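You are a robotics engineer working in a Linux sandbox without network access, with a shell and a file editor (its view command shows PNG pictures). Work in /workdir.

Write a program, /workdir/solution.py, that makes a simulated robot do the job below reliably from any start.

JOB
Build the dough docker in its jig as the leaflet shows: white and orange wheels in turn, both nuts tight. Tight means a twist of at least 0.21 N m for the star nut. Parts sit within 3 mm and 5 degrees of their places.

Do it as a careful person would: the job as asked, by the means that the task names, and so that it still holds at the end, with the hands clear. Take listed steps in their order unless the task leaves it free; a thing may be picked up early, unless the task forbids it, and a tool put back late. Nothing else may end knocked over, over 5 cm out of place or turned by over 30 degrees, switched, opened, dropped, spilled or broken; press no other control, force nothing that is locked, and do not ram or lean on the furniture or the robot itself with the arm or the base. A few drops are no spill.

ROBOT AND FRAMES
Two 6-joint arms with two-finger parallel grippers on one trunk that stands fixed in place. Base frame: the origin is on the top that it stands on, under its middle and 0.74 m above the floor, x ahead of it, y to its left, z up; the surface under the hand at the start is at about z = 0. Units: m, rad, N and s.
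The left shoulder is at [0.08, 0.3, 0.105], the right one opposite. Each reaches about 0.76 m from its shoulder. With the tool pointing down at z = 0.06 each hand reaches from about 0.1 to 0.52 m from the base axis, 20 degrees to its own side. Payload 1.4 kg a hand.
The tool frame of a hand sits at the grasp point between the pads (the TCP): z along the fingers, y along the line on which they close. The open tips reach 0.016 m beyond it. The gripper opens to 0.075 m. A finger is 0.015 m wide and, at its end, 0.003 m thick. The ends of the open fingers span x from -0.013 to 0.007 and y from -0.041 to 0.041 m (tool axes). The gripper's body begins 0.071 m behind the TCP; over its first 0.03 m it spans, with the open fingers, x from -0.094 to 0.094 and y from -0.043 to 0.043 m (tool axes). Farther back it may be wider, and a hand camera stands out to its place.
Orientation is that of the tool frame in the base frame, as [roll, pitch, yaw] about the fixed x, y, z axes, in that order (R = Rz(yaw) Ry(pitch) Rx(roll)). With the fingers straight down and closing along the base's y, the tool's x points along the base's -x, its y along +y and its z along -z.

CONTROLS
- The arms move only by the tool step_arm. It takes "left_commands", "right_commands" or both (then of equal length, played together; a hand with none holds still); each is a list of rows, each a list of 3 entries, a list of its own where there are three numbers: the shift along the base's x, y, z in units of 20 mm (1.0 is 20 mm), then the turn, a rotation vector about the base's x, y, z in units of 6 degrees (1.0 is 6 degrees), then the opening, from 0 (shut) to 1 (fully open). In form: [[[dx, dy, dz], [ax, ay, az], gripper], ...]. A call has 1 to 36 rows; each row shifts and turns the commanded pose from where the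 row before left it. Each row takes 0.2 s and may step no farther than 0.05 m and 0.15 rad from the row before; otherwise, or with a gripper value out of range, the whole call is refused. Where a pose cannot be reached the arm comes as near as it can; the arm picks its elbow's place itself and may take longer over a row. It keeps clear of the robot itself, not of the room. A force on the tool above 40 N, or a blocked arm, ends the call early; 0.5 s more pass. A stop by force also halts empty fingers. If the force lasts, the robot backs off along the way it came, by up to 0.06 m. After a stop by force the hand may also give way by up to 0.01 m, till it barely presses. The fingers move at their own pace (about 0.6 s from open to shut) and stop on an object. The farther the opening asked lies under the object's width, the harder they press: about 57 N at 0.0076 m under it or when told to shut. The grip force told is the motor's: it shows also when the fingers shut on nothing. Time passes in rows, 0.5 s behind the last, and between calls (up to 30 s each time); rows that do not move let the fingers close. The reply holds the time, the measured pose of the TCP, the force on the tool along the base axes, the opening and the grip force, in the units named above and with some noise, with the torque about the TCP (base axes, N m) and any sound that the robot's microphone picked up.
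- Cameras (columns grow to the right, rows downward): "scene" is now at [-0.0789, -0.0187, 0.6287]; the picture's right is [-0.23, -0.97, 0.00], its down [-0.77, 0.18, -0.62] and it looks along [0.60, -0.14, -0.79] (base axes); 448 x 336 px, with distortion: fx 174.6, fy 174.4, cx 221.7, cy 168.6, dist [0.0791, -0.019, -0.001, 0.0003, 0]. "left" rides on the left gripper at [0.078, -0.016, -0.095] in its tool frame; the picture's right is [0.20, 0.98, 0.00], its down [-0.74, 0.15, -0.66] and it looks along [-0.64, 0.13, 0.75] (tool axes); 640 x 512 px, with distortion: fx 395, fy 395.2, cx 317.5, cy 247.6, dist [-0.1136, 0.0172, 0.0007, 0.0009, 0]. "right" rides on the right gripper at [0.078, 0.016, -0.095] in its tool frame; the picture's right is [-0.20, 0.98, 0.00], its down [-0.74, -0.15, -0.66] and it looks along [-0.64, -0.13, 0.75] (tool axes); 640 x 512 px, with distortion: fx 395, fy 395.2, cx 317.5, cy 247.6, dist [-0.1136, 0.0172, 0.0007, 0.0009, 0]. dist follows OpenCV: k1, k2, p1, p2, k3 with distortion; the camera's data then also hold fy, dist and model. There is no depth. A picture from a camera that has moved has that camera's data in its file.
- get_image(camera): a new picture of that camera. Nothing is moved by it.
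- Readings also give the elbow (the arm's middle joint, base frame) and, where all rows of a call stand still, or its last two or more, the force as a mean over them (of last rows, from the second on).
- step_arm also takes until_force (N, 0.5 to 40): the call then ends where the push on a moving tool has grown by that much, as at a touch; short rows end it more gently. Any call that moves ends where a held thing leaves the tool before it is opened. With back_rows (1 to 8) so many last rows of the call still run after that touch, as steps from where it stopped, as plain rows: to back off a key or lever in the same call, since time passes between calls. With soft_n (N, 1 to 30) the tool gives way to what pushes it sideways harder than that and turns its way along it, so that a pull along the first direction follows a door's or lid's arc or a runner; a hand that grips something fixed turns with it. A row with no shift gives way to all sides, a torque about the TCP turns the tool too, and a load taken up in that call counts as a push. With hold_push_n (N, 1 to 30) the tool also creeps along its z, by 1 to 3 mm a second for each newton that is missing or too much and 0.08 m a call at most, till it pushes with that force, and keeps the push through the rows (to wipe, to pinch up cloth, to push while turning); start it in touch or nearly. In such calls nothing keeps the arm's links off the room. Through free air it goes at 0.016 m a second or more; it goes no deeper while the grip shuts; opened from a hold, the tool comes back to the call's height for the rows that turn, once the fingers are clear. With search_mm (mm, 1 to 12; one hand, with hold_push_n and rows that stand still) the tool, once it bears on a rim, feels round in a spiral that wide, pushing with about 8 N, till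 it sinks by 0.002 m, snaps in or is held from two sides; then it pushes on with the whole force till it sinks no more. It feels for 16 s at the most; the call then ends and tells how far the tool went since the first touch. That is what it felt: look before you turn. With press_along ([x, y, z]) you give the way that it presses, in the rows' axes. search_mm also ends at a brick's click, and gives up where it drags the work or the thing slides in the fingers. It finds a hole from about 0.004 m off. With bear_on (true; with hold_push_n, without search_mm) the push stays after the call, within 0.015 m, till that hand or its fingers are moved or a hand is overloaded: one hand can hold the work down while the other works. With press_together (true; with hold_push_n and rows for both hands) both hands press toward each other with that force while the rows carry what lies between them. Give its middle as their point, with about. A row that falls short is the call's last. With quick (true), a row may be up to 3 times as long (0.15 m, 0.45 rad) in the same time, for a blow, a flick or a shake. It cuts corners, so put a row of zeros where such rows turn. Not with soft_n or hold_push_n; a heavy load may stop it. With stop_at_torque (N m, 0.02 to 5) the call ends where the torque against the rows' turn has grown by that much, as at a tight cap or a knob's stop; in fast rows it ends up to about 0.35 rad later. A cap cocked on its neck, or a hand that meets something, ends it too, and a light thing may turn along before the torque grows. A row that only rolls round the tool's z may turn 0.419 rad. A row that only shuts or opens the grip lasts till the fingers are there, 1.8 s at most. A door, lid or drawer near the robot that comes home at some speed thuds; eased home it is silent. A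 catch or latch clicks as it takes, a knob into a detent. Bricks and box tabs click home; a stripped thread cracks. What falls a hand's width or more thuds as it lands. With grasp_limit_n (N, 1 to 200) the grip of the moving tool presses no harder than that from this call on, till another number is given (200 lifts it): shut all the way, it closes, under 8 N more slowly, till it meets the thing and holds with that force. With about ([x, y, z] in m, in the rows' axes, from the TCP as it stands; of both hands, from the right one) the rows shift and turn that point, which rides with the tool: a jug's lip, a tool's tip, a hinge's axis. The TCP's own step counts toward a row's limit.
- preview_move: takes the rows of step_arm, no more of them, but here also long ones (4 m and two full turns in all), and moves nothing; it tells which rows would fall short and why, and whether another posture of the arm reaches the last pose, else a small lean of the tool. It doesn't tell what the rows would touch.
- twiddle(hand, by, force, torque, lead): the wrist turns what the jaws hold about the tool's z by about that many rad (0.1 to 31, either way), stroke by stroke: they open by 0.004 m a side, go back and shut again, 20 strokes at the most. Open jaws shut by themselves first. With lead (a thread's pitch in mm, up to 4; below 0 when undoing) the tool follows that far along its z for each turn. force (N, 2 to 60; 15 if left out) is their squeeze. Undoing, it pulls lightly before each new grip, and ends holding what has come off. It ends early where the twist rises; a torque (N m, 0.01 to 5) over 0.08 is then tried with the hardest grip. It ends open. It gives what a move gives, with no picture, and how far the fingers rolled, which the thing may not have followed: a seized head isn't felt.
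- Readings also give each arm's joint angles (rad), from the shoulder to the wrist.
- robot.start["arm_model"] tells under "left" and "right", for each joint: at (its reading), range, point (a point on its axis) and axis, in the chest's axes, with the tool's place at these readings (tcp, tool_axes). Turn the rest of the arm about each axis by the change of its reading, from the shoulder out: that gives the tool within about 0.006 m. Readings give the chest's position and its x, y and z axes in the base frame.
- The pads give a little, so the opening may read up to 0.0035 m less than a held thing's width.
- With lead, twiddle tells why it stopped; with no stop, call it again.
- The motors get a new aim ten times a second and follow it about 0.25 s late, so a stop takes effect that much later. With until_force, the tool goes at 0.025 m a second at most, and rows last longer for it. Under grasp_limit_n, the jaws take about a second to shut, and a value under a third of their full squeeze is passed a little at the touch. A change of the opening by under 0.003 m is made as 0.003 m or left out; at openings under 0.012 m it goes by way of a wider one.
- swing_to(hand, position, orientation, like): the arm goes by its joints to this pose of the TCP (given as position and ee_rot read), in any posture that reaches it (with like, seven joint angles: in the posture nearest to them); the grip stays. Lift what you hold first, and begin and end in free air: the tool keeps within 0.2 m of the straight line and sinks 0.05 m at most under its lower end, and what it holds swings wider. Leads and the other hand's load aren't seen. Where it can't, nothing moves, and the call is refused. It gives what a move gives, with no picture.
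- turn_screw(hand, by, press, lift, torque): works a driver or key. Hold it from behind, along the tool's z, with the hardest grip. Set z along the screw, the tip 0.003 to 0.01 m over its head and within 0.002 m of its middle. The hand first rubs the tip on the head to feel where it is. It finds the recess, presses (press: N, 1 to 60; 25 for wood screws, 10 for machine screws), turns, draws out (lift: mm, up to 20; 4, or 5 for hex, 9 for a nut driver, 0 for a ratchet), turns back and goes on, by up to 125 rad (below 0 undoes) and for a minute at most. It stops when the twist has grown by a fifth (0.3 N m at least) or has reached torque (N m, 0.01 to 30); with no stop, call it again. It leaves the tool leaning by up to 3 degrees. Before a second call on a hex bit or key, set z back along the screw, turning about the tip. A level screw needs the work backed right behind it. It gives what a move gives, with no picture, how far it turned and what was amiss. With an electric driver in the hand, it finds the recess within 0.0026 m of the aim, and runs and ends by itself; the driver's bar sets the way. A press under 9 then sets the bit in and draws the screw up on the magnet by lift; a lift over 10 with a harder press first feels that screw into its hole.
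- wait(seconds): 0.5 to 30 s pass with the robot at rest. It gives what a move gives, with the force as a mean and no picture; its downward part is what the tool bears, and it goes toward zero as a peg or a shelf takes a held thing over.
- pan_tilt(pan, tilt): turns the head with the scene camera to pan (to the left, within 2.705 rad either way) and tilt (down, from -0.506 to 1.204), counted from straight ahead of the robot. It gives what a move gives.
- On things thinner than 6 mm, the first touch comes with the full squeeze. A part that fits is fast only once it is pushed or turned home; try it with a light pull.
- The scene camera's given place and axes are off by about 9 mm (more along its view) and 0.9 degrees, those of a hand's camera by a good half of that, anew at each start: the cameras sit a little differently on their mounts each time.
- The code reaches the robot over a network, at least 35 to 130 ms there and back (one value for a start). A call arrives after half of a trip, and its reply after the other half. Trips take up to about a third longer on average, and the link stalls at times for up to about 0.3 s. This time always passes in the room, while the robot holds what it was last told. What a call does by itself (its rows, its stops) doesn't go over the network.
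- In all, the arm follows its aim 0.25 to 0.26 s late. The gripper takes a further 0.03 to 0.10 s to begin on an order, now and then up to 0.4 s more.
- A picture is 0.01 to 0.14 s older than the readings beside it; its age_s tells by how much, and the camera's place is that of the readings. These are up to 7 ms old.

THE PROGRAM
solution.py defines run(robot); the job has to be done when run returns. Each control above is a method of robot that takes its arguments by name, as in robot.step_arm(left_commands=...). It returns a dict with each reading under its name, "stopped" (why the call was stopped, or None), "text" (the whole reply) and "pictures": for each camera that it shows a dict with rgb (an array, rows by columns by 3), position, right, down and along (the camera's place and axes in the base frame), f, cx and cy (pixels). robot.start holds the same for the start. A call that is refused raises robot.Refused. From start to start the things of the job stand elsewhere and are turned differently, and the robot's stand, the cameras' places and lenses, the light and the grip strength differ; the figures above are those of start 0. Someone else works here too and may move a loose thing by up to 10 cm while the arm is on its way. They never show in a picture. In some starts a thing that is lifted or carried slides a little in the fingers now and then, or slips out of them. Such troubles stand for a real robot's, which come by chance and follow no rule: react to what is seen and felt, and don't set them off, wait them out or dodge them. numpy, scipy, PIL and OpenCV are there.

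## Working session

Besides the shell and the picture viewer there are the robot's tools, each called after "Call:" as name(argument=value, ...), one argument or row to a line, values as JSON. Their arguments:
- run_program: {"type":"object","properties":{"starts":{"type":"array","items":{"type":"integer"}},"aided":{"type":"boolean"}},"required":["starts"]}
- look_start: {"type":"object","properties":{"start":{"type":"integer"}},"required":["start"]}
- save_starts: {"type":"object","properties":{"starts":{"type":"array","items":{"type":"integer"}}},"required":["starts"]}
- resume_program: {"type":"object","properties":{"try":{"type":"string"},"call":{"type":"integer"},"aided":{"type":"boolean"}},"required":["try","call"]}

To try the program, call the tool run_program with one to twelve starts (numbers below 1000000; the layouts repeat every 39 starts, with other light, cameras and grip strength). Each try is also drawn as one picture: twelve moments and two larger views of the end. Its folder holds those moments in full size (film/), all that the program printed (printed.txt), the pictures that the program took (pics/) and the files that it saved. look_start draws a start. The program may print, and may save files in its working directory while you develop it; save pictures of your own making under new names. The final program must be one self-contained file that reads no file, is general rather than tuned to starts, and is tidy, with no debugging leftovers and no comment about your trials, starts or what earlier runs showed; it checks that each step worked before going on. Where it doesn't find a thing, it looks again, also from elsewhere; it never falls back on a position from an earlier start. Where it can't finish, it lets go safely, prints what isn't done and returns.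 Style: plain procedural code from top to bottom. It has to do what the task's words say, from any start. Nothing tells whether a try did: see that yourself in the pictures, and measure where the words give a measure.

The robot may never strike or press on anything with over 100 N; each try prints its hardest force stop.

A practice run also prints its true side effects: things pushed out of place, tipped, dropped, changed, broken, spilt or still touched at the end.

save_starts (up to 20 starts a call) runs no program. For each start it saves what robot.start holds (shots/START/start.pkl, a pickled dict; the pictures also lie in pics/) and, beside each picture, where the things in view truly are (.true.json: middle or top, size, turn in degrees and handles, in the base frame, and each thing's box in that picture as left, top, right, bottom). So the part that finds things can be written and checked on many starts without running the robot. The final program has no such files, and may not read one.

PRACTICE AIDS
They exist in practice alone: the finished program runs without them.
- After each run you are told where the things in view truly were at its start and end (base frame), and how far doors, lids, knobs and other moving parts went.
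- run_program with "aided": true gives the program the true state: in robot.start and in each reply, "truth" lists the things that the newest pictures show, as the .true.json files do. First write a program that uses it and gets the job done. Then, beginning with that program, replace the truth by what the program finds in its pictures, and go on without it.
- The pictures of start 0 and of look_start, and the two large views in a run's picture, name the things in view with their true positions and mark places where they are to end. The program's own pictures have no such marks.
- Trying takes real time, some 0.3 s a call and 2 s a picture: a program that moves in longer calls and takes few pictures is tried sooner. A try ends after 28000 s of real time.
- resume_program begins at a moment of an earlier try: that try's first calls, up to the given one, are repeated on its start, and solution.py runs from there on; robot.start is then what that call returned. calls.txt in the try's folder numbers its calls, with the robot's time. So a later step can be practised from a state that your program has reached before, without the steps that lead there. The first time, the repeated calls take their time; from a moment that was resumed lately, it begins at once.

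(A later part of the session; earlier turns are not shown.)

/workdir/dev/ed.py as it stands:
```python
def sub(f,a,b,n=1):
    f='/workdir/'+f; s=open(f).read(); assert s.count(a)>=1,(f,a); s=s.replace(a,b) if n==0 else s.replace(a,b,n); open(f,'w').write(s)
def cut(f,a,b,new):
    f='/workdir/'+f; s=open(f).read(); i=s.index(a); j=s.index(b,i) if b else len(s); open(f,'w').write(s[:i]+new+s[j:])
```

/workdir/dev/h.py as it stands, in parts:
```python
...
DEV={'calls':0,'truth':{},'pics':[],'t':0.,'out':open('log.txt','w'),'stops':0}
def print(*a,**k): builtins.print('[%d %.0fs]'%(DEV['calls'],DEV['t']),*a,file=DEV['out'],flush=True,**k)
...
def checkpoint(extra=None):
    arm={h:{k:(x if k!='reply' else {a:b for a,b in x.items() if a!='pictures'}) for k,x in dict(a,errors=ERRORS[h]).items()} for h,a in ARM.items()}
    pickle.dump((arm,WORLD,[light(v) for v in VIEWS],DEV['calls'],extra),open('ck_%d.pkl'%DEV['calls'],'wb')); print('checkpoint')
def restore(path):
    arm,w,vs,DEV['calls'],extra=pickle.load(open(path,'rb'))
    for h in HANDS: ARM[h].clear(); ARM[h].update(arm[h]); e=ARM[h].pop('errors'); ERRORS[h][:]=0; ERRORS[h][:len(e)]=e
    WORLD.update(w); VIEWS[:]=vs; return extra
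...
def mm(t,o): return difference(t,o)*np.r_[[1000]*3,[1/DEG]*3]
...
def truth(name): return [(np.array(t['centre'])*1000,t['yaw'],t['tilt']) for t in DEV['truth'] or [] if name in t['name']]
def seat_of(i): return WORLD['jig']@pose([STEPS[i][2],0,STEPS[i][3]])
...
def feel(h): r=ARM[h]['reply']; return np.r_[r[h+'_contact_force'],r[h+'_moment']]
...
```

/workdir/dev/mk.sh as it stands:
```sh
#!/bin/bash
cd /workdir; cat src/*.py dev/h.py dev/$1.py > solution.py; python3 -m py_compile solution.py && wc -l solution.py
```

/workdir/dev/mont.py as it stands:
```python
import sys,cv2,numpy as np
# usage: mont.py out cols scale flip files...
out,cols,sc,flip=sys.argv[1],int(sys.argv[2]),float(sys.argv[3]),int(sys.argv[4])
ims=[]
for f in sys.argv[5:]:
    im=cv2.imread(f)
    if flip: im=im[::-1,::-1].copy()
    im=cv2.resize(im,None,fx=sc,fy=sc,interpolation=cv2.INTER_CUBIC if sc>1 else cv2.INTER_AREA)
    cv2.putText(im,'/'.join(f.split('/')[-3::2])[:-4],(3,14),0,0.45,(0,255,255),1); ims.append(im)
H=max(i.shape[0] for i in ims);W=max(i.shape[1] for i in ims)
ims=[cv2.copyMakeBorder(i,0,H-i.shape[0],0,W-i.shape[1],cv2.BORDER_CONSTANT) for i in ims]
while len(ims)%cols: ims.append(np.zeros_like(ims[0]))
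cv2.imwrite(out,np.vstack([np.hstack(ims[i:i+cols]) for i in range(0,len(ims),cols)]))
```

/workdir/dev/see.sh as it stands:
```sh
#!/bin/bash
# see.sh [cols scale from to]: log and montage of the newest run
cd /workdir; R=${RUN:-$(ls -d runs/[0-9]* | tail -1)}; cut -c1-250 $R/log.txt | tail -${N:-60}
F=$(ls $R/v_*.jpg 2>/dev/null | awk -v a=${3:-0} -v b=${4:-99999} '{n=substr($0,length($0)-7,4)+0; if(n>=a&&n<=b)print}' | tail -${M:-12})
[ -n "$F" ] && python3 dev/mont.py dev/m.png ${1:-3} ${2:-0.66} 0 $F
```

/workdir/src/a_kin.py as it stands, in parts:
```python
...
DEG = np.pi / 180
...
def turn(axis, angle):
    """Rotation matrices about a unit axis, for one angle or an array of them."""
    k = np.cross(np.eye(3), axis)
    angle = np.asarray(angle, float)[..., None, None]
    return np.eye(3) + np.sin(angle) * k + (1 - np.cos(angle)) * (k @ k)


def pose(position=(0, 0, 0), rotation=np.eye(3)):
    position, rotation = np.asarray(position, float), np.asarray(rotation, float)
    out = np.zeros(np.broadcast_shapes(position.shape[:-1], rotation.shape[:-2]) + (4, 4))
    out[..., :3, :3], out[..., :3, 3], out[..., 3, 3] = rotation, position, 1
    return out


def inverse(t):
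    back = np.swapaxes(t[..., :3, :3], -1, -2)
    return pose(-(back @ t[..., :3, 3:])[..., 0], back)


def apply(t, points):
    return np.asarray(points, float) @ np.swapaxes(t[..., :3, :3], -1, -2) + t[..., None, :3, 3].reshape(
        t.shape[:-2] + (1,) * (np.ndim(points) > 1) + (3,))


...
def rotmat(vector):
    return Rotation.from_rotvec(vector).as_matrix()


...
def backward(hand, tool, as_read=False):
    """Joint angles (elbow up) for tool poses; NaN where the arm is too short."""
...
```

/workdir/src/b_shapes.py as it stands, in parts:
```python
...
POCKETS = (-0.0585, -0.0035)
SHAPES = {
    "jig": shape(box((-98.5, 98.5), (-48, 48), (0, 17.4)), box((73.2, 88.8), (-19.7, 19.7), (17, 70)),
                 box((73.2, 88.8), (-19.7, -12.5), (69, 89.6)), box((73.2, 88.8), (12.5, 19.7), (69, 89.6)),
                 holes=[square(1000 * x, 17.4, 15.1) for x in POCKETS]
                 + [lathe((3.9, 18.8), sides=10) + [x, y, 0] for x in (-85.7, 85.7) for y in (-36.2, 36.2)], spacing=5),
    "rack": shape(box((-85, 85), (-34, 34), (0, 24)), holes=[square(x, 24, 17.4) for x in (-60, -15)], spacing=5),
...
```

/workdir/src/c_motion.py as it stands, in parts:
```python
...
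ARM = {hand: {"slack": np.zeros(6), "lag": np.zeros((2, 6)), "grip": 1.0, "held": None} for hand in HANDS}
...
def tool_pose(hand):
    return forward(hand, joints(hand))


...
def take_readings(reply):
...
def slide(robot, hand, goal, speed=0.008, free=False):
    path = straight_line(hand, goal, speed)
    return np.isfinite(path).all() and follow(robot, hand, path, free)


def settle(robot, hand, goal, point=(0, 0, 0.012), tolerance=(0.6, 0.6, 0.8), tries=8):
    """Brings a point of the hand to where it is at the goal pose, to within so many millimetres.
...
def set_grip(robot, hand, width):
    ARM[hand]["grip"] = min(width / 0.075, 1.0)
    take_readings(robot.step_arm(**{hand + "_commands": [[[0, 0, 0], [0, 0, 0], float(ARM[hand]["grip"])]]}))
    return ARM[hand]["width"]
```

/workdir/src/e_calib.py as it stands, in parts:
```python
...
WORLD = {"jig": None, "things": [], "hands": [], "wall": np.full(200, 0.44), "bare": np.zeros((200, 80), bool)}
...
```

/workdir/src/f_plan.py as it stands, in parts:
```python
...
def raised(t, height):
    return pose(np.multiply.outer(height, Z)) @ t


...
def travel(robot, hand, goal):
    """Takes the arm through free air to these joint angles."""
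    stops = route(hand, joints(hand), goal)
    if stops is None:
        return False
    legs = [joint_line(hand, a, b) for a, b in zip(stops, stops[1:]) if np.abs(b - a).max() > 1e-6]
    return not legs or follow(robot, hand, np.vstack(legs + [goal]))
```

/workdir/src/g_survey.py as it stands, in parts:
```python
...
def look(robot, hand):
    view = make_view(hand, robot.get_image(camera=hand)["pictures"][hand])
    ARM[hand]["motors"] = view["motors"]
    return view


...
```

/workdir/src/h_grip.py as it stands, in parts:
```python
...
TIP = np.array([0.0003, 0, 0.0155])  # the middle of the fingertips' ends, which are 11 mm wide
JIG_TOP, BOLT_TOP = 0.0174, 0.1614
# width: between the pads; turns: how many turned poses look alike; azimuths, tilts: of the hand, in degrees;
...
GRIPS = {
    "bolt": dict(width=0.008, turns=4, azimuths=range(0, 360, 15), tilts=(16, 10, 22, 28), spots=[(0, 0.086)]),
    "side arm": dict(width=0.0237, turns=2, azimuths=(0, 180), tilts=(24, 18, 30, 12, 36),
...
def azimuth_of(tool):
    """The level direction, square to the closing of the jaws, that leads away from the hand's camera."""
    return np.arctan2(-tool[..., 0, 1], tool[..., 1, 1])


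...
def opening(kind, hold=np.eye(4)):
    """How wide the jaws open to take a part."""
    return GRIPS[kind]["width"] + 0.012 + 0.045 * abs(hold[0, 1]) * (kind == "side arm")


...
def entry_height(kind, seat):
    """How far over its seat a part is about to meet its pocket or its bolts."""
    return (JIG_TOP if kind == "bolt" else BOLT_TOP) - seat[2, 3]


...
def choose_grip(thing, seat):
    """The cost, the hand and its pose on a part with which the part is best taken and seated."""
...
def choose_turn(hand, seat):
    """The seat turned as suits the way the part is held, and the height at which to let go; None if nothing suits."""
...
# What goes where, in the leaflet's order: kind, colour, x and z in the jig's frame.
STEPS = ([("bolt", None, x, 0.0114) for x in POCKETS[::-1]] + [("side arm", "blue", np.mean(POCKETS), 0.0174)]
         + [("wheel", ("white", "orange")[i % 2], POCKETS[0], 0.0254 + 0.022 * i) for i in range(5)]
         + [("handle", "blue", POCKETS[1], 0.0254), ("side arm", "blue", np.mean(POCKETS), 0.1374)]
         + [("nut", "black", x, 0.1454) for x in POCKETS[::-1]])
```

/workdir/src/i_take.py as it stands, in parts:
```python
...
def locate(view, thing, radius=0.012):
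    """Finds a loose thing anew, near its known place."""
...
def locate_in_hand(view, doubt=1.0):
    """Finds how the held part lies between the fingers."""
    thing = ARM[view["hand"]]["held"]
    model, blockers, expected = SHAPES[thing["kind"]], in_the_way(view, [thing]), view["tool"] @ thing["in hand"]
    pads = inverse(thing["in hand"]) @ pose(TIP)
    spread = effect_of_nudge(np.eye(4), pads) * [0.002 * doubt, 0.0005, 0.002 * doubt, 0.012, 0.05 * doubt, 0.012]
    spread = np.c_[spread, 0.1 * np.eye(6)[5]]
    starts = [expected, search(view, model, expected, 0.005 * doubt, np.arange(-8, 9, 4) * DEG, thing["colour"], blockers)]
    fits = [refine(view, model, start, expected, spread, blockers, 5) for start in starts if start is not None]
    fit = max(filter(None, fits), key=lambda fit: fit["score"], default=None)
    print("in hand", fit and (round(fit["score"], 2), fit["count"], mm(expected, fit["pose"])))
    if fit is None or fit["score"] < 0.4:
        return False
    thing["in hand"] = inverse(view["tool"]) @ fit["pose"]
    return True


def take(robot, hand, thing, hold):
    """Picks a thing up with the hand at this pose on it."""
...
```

View /workdir/dev/m.png

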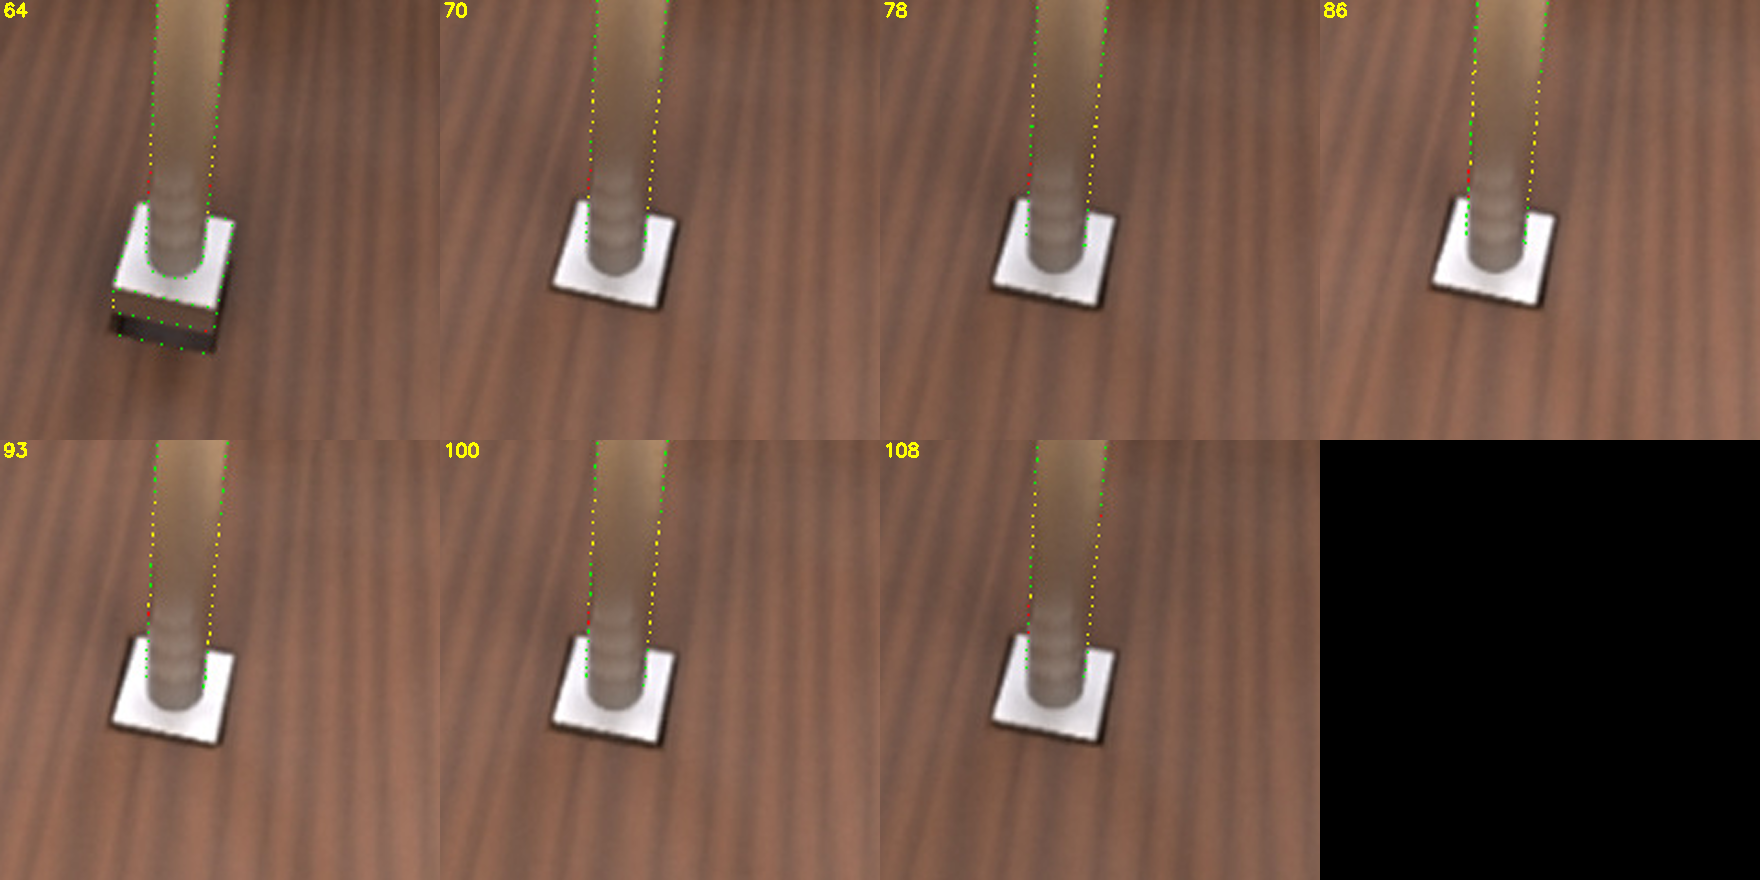

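```bash
cd /workdir
python3 - <<'E'
import sys; sys.path.insert(0,'dev')
from ed import *
sub('src/h_grip.py','JIG_TOP, BOLT_TOP = 0.0174, 0.1614','JIG_TOP, BOLT_TOP = 0.0174, 0.16')
sub('src/h_grip.py','("bolt", None, x, 0.0114)','("bolt", None, x, 0.01)')
sub('src/h_grip.py','tilts=(16, 10, 22, 28), spots=[(0, 0.086)]','tilts=(16, 10, 20), spots=[(0, 0.086)]')
E
cat > src/j_seat.py <<'E'


# ---------------------------------------------------------------- putting parts in their places

def held_pose(hand):
    return tool_pose(hand) @ ARM[hand]["held"]["in hand"]


def carrying(hand, where):
    """The tool pose that has the held part at this pose."""
    return where @ inverse(ARM[hand]["held"]["in hand"])


def let_go(robot, hand, where):
    """Opens the jaws and lifts them clear of the part, which is then taken to be at this pose."""
    thing = ARM[hand]["held"]
    set_grip(robot, hand, opening(thing["kind"], inverse(thing["in hand"])))
    ARM[hand]["held"], thing["pose"] = None, where
    top = max(apply(where, SHAPES[thing["kind"]]["skin"])[:, 2].max(), BOLT_TOP * thing.get("seated", 0))
    tool = tool_pose(hand)
    slide(robot, hand, raised(tool, top + 0.014 - apply(tool, TIP)[2]), free=True)


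def seat_bolt(robot, hand, seat):
    """Leans the bolt so that a corner of its head dips into the pocket, slides that corner home and rights the bolt."""
    bolt = ARM[hand]["held"]
    corner = np.sign(bolt["in hand"][0, :3] + 0.01 * bolt["in hand"][1, :3]) * [1, 1, 0] / np.sqrt(2)

    def leaning(shift, height, lean):
        return carrying(hand, seat @ pose(shift * corner + height * Z, rotmat(lean * DEG * np.cross(Z, corner))))

    for shift in (0.0035, 0.005, 0.003):
        slide(robot, hand, leaning(-shift, 0.014, 6), 0.004, free=True)
        if not locate_in_hand(look(robot, hand)):
            return False
        settle(robot, hand, leaning(-shift, 0.0105, 6), bolt["in hand"][:3, 3], (0.7, 0.7, 1), 2)
        slide(robot, hand, leaning(-shift, 0.0045, 6), 0.002)
        slide(robot, hand, leaning(shift, 0.0035, 6), 0.001)
        slide(robot, hand, leaning(0, -0.001, 0), 0.0015)
        print("bolt in", mm(seat, held_pose(hand)), feel(hand))
        if held_pose(hand)[2, 3] < seat[2, 3] + 0.0048:
            return True
        slide(robot, hand, raised(tool_pose(hand), 0.006), 0.003)
    return False


def seated(kind):
    return [thing for thing in WORLD["things"] if thing["kind"] == kind and thing.get("seated")]


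def bolts_for(kind, seat):
    """The seated bolts that pass through a part at this seat."""
    reach = 0.035 if kind == "side arm" else 0.015
    return [bolt for bolt in seated("bolt") if np.linalg.norm(bolt["pose"][:2, 3] - seat[:2, 3]) < reach]


def over_tips(seat, bolts):
    """The seat, lifted to the tips of its bolts and shifted and turned to where they are."""
    tips = np.array([apply(bolt["pose"], 0.15 * Z) for bolt in bolts])
    span = (tips[0] - tips[-1]) @ seat[:3, :3]
    return pose([*tips.mean(0)[:2], BOLT_TOP], seat[:3, :3] @ turn(Z, np.arctan(span[1] / (span[0] + 1e-9))))


def thread_on(robot, hand, seat, drop):
    """Sets a part on the tips of its bolts and takes it down them, to `drop` above its seat."""
    thing = ARM[hand]["held"]
    bolts = bolts_for(thing["kind"], seat)
    for attempt in range(3):
        slide(robot, hand, carrying(hand, raised(over_tips(seat, bolts), 0.012)), 0.004, free=True)
        view = look(robot, hand)
        if not locate_in_hand(view):
            return False
        for bolt in bolts:
            before = bolt["pose"]
            print("tip", locate(view, bolt, 0.004), (apply(bolt["pose"], 0.15 * Z) - apply(before, 0.15 * Z)) * 1000)
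        entry = over_tips(seat, bolts)
        slide(robot, hand, carrying(hand, raised(entry, 0.004)), 0.003, free=True)
        settle(robot, hand, carrying(hand, raised(entry, 0.002)), thing["in hand"][:3, 3], (0.5, 0.5, 0.8), 4)
        print("over", mm(entry, held_pose(hand)))
        look(robot, hand)
        slide(robot, hand, carrying(hand, raised(entry, -0.007)), 0.002)
        print("entered", mm(entry, held_pose(hand)), feel(hand))
        look(robot, hand)
        if held_pose(hand)[2, 3] < BOLT_TOP - 0.004:
            slide(robot, hand, carrying(hand, raised(seat, drop)), 0.005)
            print("down", mm(seat, held_pose(hand)), feel(hand))
            look(robot, hand)
            return True
        slide(robot, hand, raised(tool_pose(hand), 0.008), 0.003)
    return False


def mount_part(robot, hand, seat):
    thing = ARM[hand]["held"]
    seat, drop = choose_turn(hand, seat)
    print("drop", drop)
    if not travel(robot, hand, backward(hand, carrying(hand, raised(seat, entry_height(thing["kind"], seat) + 0.014)))):
        return False
    if not (seat_bolt(robot, hand, seat) if thing["kind"] == "bolt" else thread_on(robot, hand, seat, drop)):
        return False
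    thing["seated"] = True
    let_go(robot, hand, seat)
    return True
E
cat >> dev/h.py <<'E'
def do_step(robot,i):
    kind,colour=STEPS[i][:2]; seat=seat_of(i); DEV['tag']='%d'%i
    opts=[(*choose_grip(t,seat),t) for t in WORLD['things'] if t['kind']==kind and t['colour']==colour and not t.get('seated')]
    cost,h,hold,t=min(opts,key=lambda o:o[0]); print('STEP',i,kind,'cost %.1f'%cost,h,'az %.0f tilt %.0f'%(azimuth_of(hold)/DEG,np.arcsin(hold[2,0])/-DEG),apply(hold,TIP)*1000)
    assert take(robot,h,t,hold),'take'
    checkpoint()
    assert mount_part(robot,h,seat),'mount'
    look(robot,h); print('truth',truth({'wheel':'wheel','bolt':'long bolt'}.get(kind,kind))[:5]); checkpoint()
E
cat > dev/x_s.py <<'E'
def main(robot):
    restore('/workdir/runs/014_start33/ck_62.pkl'); take_readings(robot.start); h='left'
    assert mount_part(robot,h,seat_of(0))
    for i in (1,2,3): do_step(robot,i)
E
dev/mk.sh x_s
```

```text
1446 solution.py
```

Call:
resume_program(
  try="014_start33",
  call=62,
  aided=true,
)

```text
start 33: the program ran to its end; ended at 337 s after 102 calls; force stops 0; side effects: none; picture: runs/016_start33/film.png
truly, at the start (base frame, m): long bolt middle [0.281, 0.175, 0.083], turned -104.0 degrees; side arm middle [0.294, 0.305, 0.004], turned -108.0 degrees; long bolt middle [0.324, 0.164, 0.083], turned -104.0 degrees; side arm middle [0.466, 0.287, 0.004], turned -98.0 degrees; pin wheel middle [0.202, 0.431, 0.011], turned -28.0 degrees; pin wheel middle [0.302, 0.571, 0.011], turned 35.0 degrees; pin wheel middle [0.139, 0.531, 0.011], turned 137.0 degrees; pin wheel middle [0.337, 0.695, 0.011], turned -36.0 degrees; pin wheel middle [0.402, 0.575, 0.011], turned -83.0 degrees; docker handle middle [0.433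, 0.137, 0.078], turned -104.0 degrees; star nut middle [0.186, 0.211, 0.008], turned 149.0 degrees; star nut middle [0.23, 0.343, 0.008], turned 101.0 degrees; bolt rack middle [0.339, 0.16, 0.035], turned -104.0 degrees; thumb nut middle [0.38, -0.12, 0.007], turned -90.0 degrees; ring burr middle [0.318, -0.46, 0.012], turned -90.0 degrees; grain mill leaflet middle [0.634, -0.25, 0.133], turned -90.0 degrees
truly, at the end (base frame, m): long bolt middle [0.37, 0.43, 0.085], turned -91.0 degrees; side arm middle [0.343, 0.43, 0.022], turned 180.0 degrees; long bolt middle [0.315, 0.43, 0.085], turned -90.0 degrees; side arm middle [0.466, 0.287, 0.004], turned -98.0 degrees; pin wheel middle [0.202, 0.431, 0.011], turned -28.0 degrees; pin wheel middle [0.302, 0.571, 0.011], turned 35.0 degrees; pin wheel middle [0.315, 0.43, 0.037], turned 110.0 degrees; pin wheel middle [0.337, 0.695, 0.011], turned -36.0 degrees; pin wheel middle [0.402, 0.575, 0.011], turned -83.0 degrees; docker handle middle [0.433, 0.137, 0.078], turned -104.0 degrees; star nut middle [0.186, 0.211, 0.008], turned 149.0 degrees; star nut middle [0.23, 0.343, 0.008], turned 101.0 degrees; ring burr middle [0.318, -0.46, 0.012], turned -90.0 degrees; spindle middle [0.415, -0.522, 0.081], turned -90.0 degrees; bolt rack middle [0.339, 0.16, 0.035], turned -104.0 degrees; dough docker leaflet middle [0.625, 0.419, 0.133], turned -88.0 degrees
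calls 164 sim 337 real 150 cpu 6
```

```bash
cd /workdir && N=100 M=16 dev/see.sh 4 0.5 100
```

```text
[62 0s] drop 0.0
[65 159s] in hand (np.float32(0.8), 146, array([-0.77, -0.03,  1.55,  0.13, -0.43, -0.6 ]))
[70 171s] bolt in [ 3.92  0.15  9.26  0.18 -1.48  0.18] [-3.   -0.6   3.1   0.   -0.06 -0.06]
[73 174s] in hand (np.float32(0.81), 146, array([-0.2 , -0.07,  0.76,  0.02, -0.21, -0.45]))
[77 185s] bolt in [ 2.74 -0.46  9.51  0.06 -1.29  0.13] [-3.3  -0.8   2.6  -0.02 -0.08 -0.04]
[80 189s] in hand (np.float32(0.79), 146, array([-0.21, -0.08,  0.55, -0.03,  0.09, -0.16]))
[85 200s] bolt in [ 1.58  0.99  2.65 -0.11 -0.69 -0.14] [-3.2  -0.7   0.5  -0.03 -0.02 -0.06]
[87 205s] STEP 1 bolt cost 0.9 left az -0 tilt 16 [ 2.88  0.   87.52]
[90 210s] located bolt [ 0.01 -0.03  0.12  0.33 -0.06  0.  ] [325.83 164.88   8.12]
[93 216s] at grip [-0.12  0.26  0.07 -0.09  0.01 -0.01]
[95 217s] width 6.7 [-0.39 -0.06  0.06  0.01 -0.08 -0.06]
[97 219s] in hand (np.float32(0.7), 146, array([ 0.53,  0.11,  2.06, -0.01, -0.92,  0.19]))
[97 219s] checkpoint
[97 219s] drop 0.0
[100 226s] in hand (np.float32(0.74), 146, array([-0.01, -0.06,  0.09, -0.02, -0.07, -0.27]))
[105 238s] bolt in [ 3.62 -0.24  9.87  0.28 -1.57  0.23] [-3.3  -0.9   7.3  -0.17  0.16 -0.09]
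[108 242s] in hand (np.float32(0.74), 145, array([-0.22, -0.05, -0.03, -0.07,  0.26,  0.51]))
[113 254s] bolt in [ 2.69  1.74  2.61  0.41 -0.42  0.21] [-2.6  -0.4   0.   -0.06  0.03  0.  ]
[116 258s] truth [(array([370., 430.,  85.]), -91.0, 0), (array([315., 430.,  85.]), -90.0, 0)]
[116 258s] checkpoint
[116 258s] STEP 2 side arm cost 8.7 left az -0 tilt 24 [-22.26   0.     3.24]
[119 267s] located side arm [ 0.19  0.9   0.99  0.02 -0.28 -0.15] [293.97 305.69   0.99]
[123 274s] at grip [ 1.06 -0.2  -0.13 -0.23  0.04  0.12]
[125 275s] width 23.099999999999998 [-0.63 -0.13  0.29 -0.25 -0.59 -0.02]
[127 277s] in hand (np.float32(0.85), 73, array([0.96, 0.33, 0.66, 0.21, 0.02, 0.66]))
[127 277s] checkpoint
[127 277s] drop 0.07480645161290322
[130 286s] in hand (np.float32(0.81), 73, array([ 0.45, -0.08, -0.35, -0.06, -0.03, -0.24]))
[130 286s] tip False [0. 0. 0.]
[130 286s] tip True [4.07 0.69 0.29]
[133 292s] over [ 0.18 -0.21  1.65 -0.15  0.52 -0.14]
[135 294s] entered [-0.32 -0.87 -6.96 -0.29  0.17 -0.09] [ 3.1  -0.2   2.    0.03  0.06 -0.01]
[137 297s] down [-0.76  0.17 74.63  0.14  0.08 -0.06] [ 2.7   1.7   1.   -0.08  0.04 -0.02]
[141 301s] truth [(array([342., 431.,  22.]), 180.0, 0), (array([466., 287.,   4.]), -98.0, 0)]
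[141 301s] checkpoint
[141 301s] STEP 3 wheel cost 5.7 left az -0 tilt 34 [ 2.49  0.   16.58]
[144 309s] located wheel [ 2.71 -0.17  1.21  0.03 -0.1  -0.5 ] [139.48 533.72   1.21]
[147 313s] at grip [ 0.5   0.18  0.22  0.27  0.32 -0.1 ]
[149 314s] width 27.5 [ 0.64  0.15  0.32  0.23  0.29 -0.04]
[151 316s] in hand (np.float32(0.48), 122, array([-1.23,  0.41,  0.67, -0.24,  0.2 , -0.17]))
[151 316s] checkpoint
[151 316s] drop 0.043980000000000005
[154 322s] in hand (np.float32(0.41), 123, array([ 0.51,  0.1 , -0.28,  0.36, -0.23,  0.25]))
[154 322s] tip True [-0.91 -0.69  0.3 ]
[156 326s] over [-0.08 -0.01  2.25 -0.06  0.13 -0.51]
[158 328s] entered [-0.66 -0.02 -7.33  0.18  0.3  -0.15] [ 0.8   2.5   2.6  -0.04  0.03 -0.04]
[160 332s] down [ 0.35  0.54 44.48  0.04  0.12 -0.33] [ 1.4  -1.1   1.5   0.    0.06  0.03]
[164 337s] truth [(array([202., 431.,  11.]), -28.0, 0), (array([302., 571.,  11.]), 35.0, 0), (array([315., 430.,  37.]), 110.0, 0), (array([337., 695.,  11.]), -36.0, 0), (array([402., 575.,  11.]), -83.0, 0)]
[164 337s] checkpoint
[164 337s] checkpoint
```

View /workdir/dev/m.png

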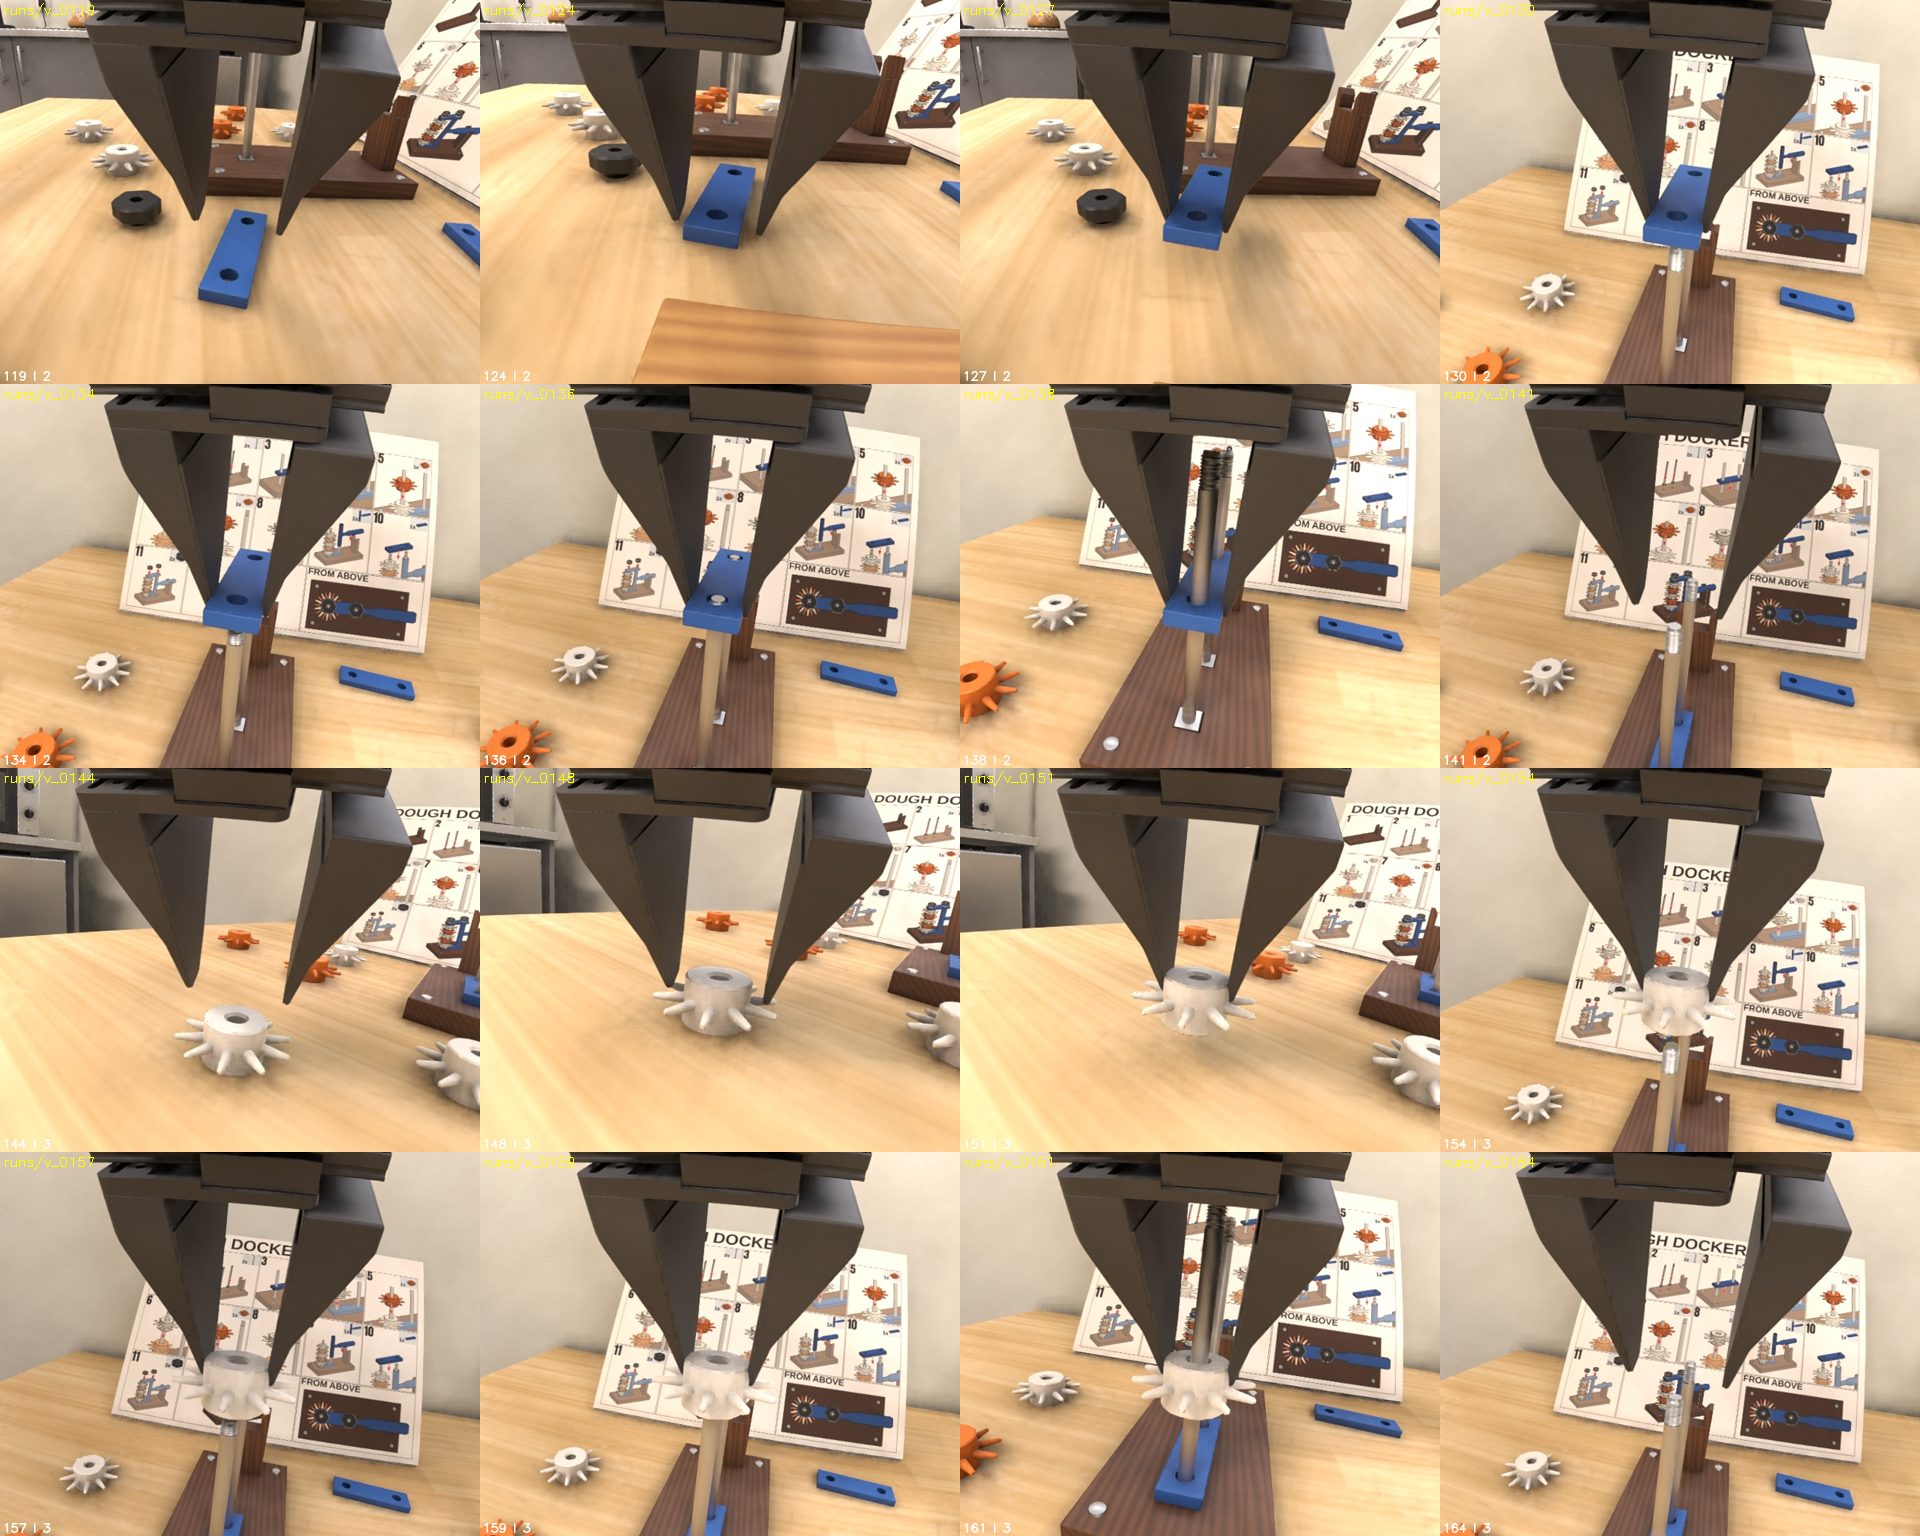

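```bash
cd /workdir && python3 - <<'E'
import sys; sys.path.insert(0,'dev')
from ed import *
sub('src/j_seat.py','corner = np.sign(','corner = -np.sign(')
sub('src/j_seat.py','leaning(shift, 0.0035, 6)','leaning(0.005, 0.0035, 6)')
sub('src/h_grip.py','JIG_TOP, BOLT_TOP = 0.0174','JIG_TOP, BOLT_TOP = 0.018')
sub('src/h_grip.py','np.mean(POCKETS), 0.0174)','np.mean(POCKETS), 0.018)')
sub('src/h_grip.py','0.0254','0.026',0)
sub('src/h_grip.py','0.1374','0.138')
sub('src/h_grip.py','0.1454','0.146')
sub('src/i_take.py','fit["score"] < 0.4','fit["score"] < 0.25')
sub('src/j_seat.py','''            print("tip", locate(view, bolt, 0.004), (apply(bolt["pose"], 0.15 * Z) - apply(before, 0.15 * Z)) * 1000)''','''            print("tip", locate(view, bolt, 0.004), (apply(bolt["pose"], 0.15 * Z) - apply(before, 0.15 * Z)) * 1000)
            bolt["pose"] = before''')
E
cat > dev/x_s.py <<'E'
def main(robot):
    restore('/workdir/runs/016_start33/ck_164.pkl'); take_readings(robot.start); h='left'
    for b,i in zip(sorted(seated('bolt'),key=lambda b:-b['pose'][0,3]),(0,1)): b['pose']=seat_of(i)
    for i in range(4,10): do_step(robot,i)
E
dev/mk.sh x_s
```

```text
1447 solution.py
```

Call:
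resume_program(
  try="016_start33",
  call=164,
  aided=true,
)

```text
start 33: the program ran to its end; ended at 390 s after 39 calls; force stops 0; side effects: docker wheel1 is still touched; picture: runs/017_start33/film.png
truly, at the start (base frame, m): long bolt middle [0.281, 0.175, 0.083], turned -104.0 degrees; side arm middle [0.294, 0.305, 0.004], turned -108.0 degrees; long bolt middle [0.324, 0.164, 0.083], turned -104.0 degrees; side arm middle [0.466, 0.287, 0.004], turned -98.0 degrees; pin wheel middle [0.202, 0.431, 0.011], turned -28.0 degrees; pin wheel middle [0.302, 0.571, 0.011], turned 35.0 degrees; pin wheel middle [0.139, 0.531, 0.011], turned 137.0 degrees; pin wheel middle [0.337, 0.695, 0.011], turned -36.0 degrees; pin wheel middle [0.402, 0.575, 0.011], turned -83.0 degrees; docker handle middle [0.433, 0.137, 0.078], turned -104.0 degrees; star nut middle [0.186, 0.211, 0.008], turned 149.0 degrees; star nut middle [0.23, 0.343, 0.008], turned 101.0 degrees; bolt rack middle [0.339, 0.16, 0.035], turned -104.0 degrees; thumb nut middle [0.38, -0.12, 0.007], turned -90.0 degrees; ring burr middle [0.318, -0.46, 0.012], turned -90.0 degrees; grain mill leaflet middle [0.634, -0.25, 0.133], turned -90.0 degrees
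truly, at the end (base frame, m): long bolt middle [0.37, 0.43, 0.085], turned -91.0 degrees; side arm middle [0.343, 0.43, 0.022], turned 180.0 degrees; long bolt middle [0.315, 0.43, 0.085], turned -90.0 degrees; side arm middle [0.466, 0.287, 0.004], turned -98.0 degrees; pin wheel middle [0.202, 0.431, 0.011], turned -28.0 degrees; pin wheel middle [0.317, 0.431, 0.178], turned 72.0 degrees; pin wheel middle [0.315, 0.43, 0.037], turned 110.0 degrees; pin wheel middle [0.337, 0.695, 0.011], turned -36.0 degrees; pin wheel middle [0.402, 0.575, 0.011], turned -83.0 degrees; docker handle middle [0.433, 0.137, 0.078], turned -104.0 degrees; star nut middle [0.186, 0.211, 0.008], turned 149.0 degrees; star nut middle [0.23, 0.343, 0.008], turned 101.0 degrees; ring burr middle [0.318, -0.46, 0.012], turned -90.0 degrees; spindle middle [0.415, -0.522, 0.081], turned -90.0 degrees; dough docker leaflet middle [0.625, 0.419, 0.133], turned -88.0 degrees; bolt rack middle [0.339, 0.16, 0.035], turned -104.0 degrees
Traceback (most recent call last):
  File "solution.py", line 1417, in run
    try: main(Proxy(robot))
         ~~~~^^^^^^^^^^^^^^
  File "solution.py", line 1447, in main
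    for i in range(4,10): do_step(robot,i)
                          ~~~~~~~^^^^^^^^^
  File "solution.py", line 1442, in do_step
    assert mount_part(robot,h,seat),'mount'
           ~~~~~~~~~~^^^^^^^^^^^^^^
AssertionError: mount

calls 203 sim 390 real 51 cpu 3
```

```bash
cd /workdir && N=100 M=12 dev/see.sh 4 0.5 100 | grep -v '^ '
```

```text
[164 0s] STEP 4 wheel cost 3.8 left az -0 tilt 34 [ 2.49  0.   16.58]
[167 343s] located wheel [ 3.19  0.47  0.27  0.18  0.07 -0.08] [303.07 572.92   0.27]
[171 349s] at grip [ 0.57  0.72 -0.67 -0.03  0.45 -0.07]
[173 350s] width 27.5 [ 1.24  0.7  -0.94 -0.07  0.51 -0.14]
[175 352s] in hand (np.float32(0.62), 120, array([-0.33,  0.57,  0.76, -0.25, -0.11, -0.48]))
[175 352s] checkpoint
[175 352s] drop 0.024800000000000003
[178 359s] in hand (np.float32(0.69), 120, array([ 0.09,  0.14, -0.04,  0.12,  0.09,  0.17]))
[178 359s] tip True [ 2.67  1.95 -0.03]
[180 363s] over [0.33 0.15 2.26 0.17 0.4  0.06]
[182 365s] entered [ 5.91 -2.01  0.1  -0.59 -2.05 -0.18] [2.6  0.6  3.6  0.01 0.04 0.01]
[186 368s] in hand (np.float32(0.66), 120, array([-0.22, -0.08,  0.08,  0.05, -0.  , -0.06]))
[186 368s] tip True [2.43 3.64 0.3 ]
[191 377s] over [-0.35 -0.56  1.16  0.11  0.72 -0.09]
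[193 379s] entered [ 6.19 -0.72  0.31 -0.25 -1.66  0.12] [ 1.6  -0.4   3.4   0.    0.01 -0.01]
[197 382s] in hand (np.float32(0.67), 120, array([ 0.17,  0.03, -0.06, -0.  , -0.01,  0.07]))
[197 382s] tip True [2.79 2.57 0.15]
[199 386s] over [ 0.06 -0.03  2.47  0.02  0.28  0.06]
[201 388s] entered [ 6.42 -0.2   0.22 -0.18 -2.13 -0.21] [ 2.    0.5   3.2  -0.02  0.01  0.02]
[203 390s] Traceback (most recent call last):
AssertionError: mount

[203 390s] checkpoint
```

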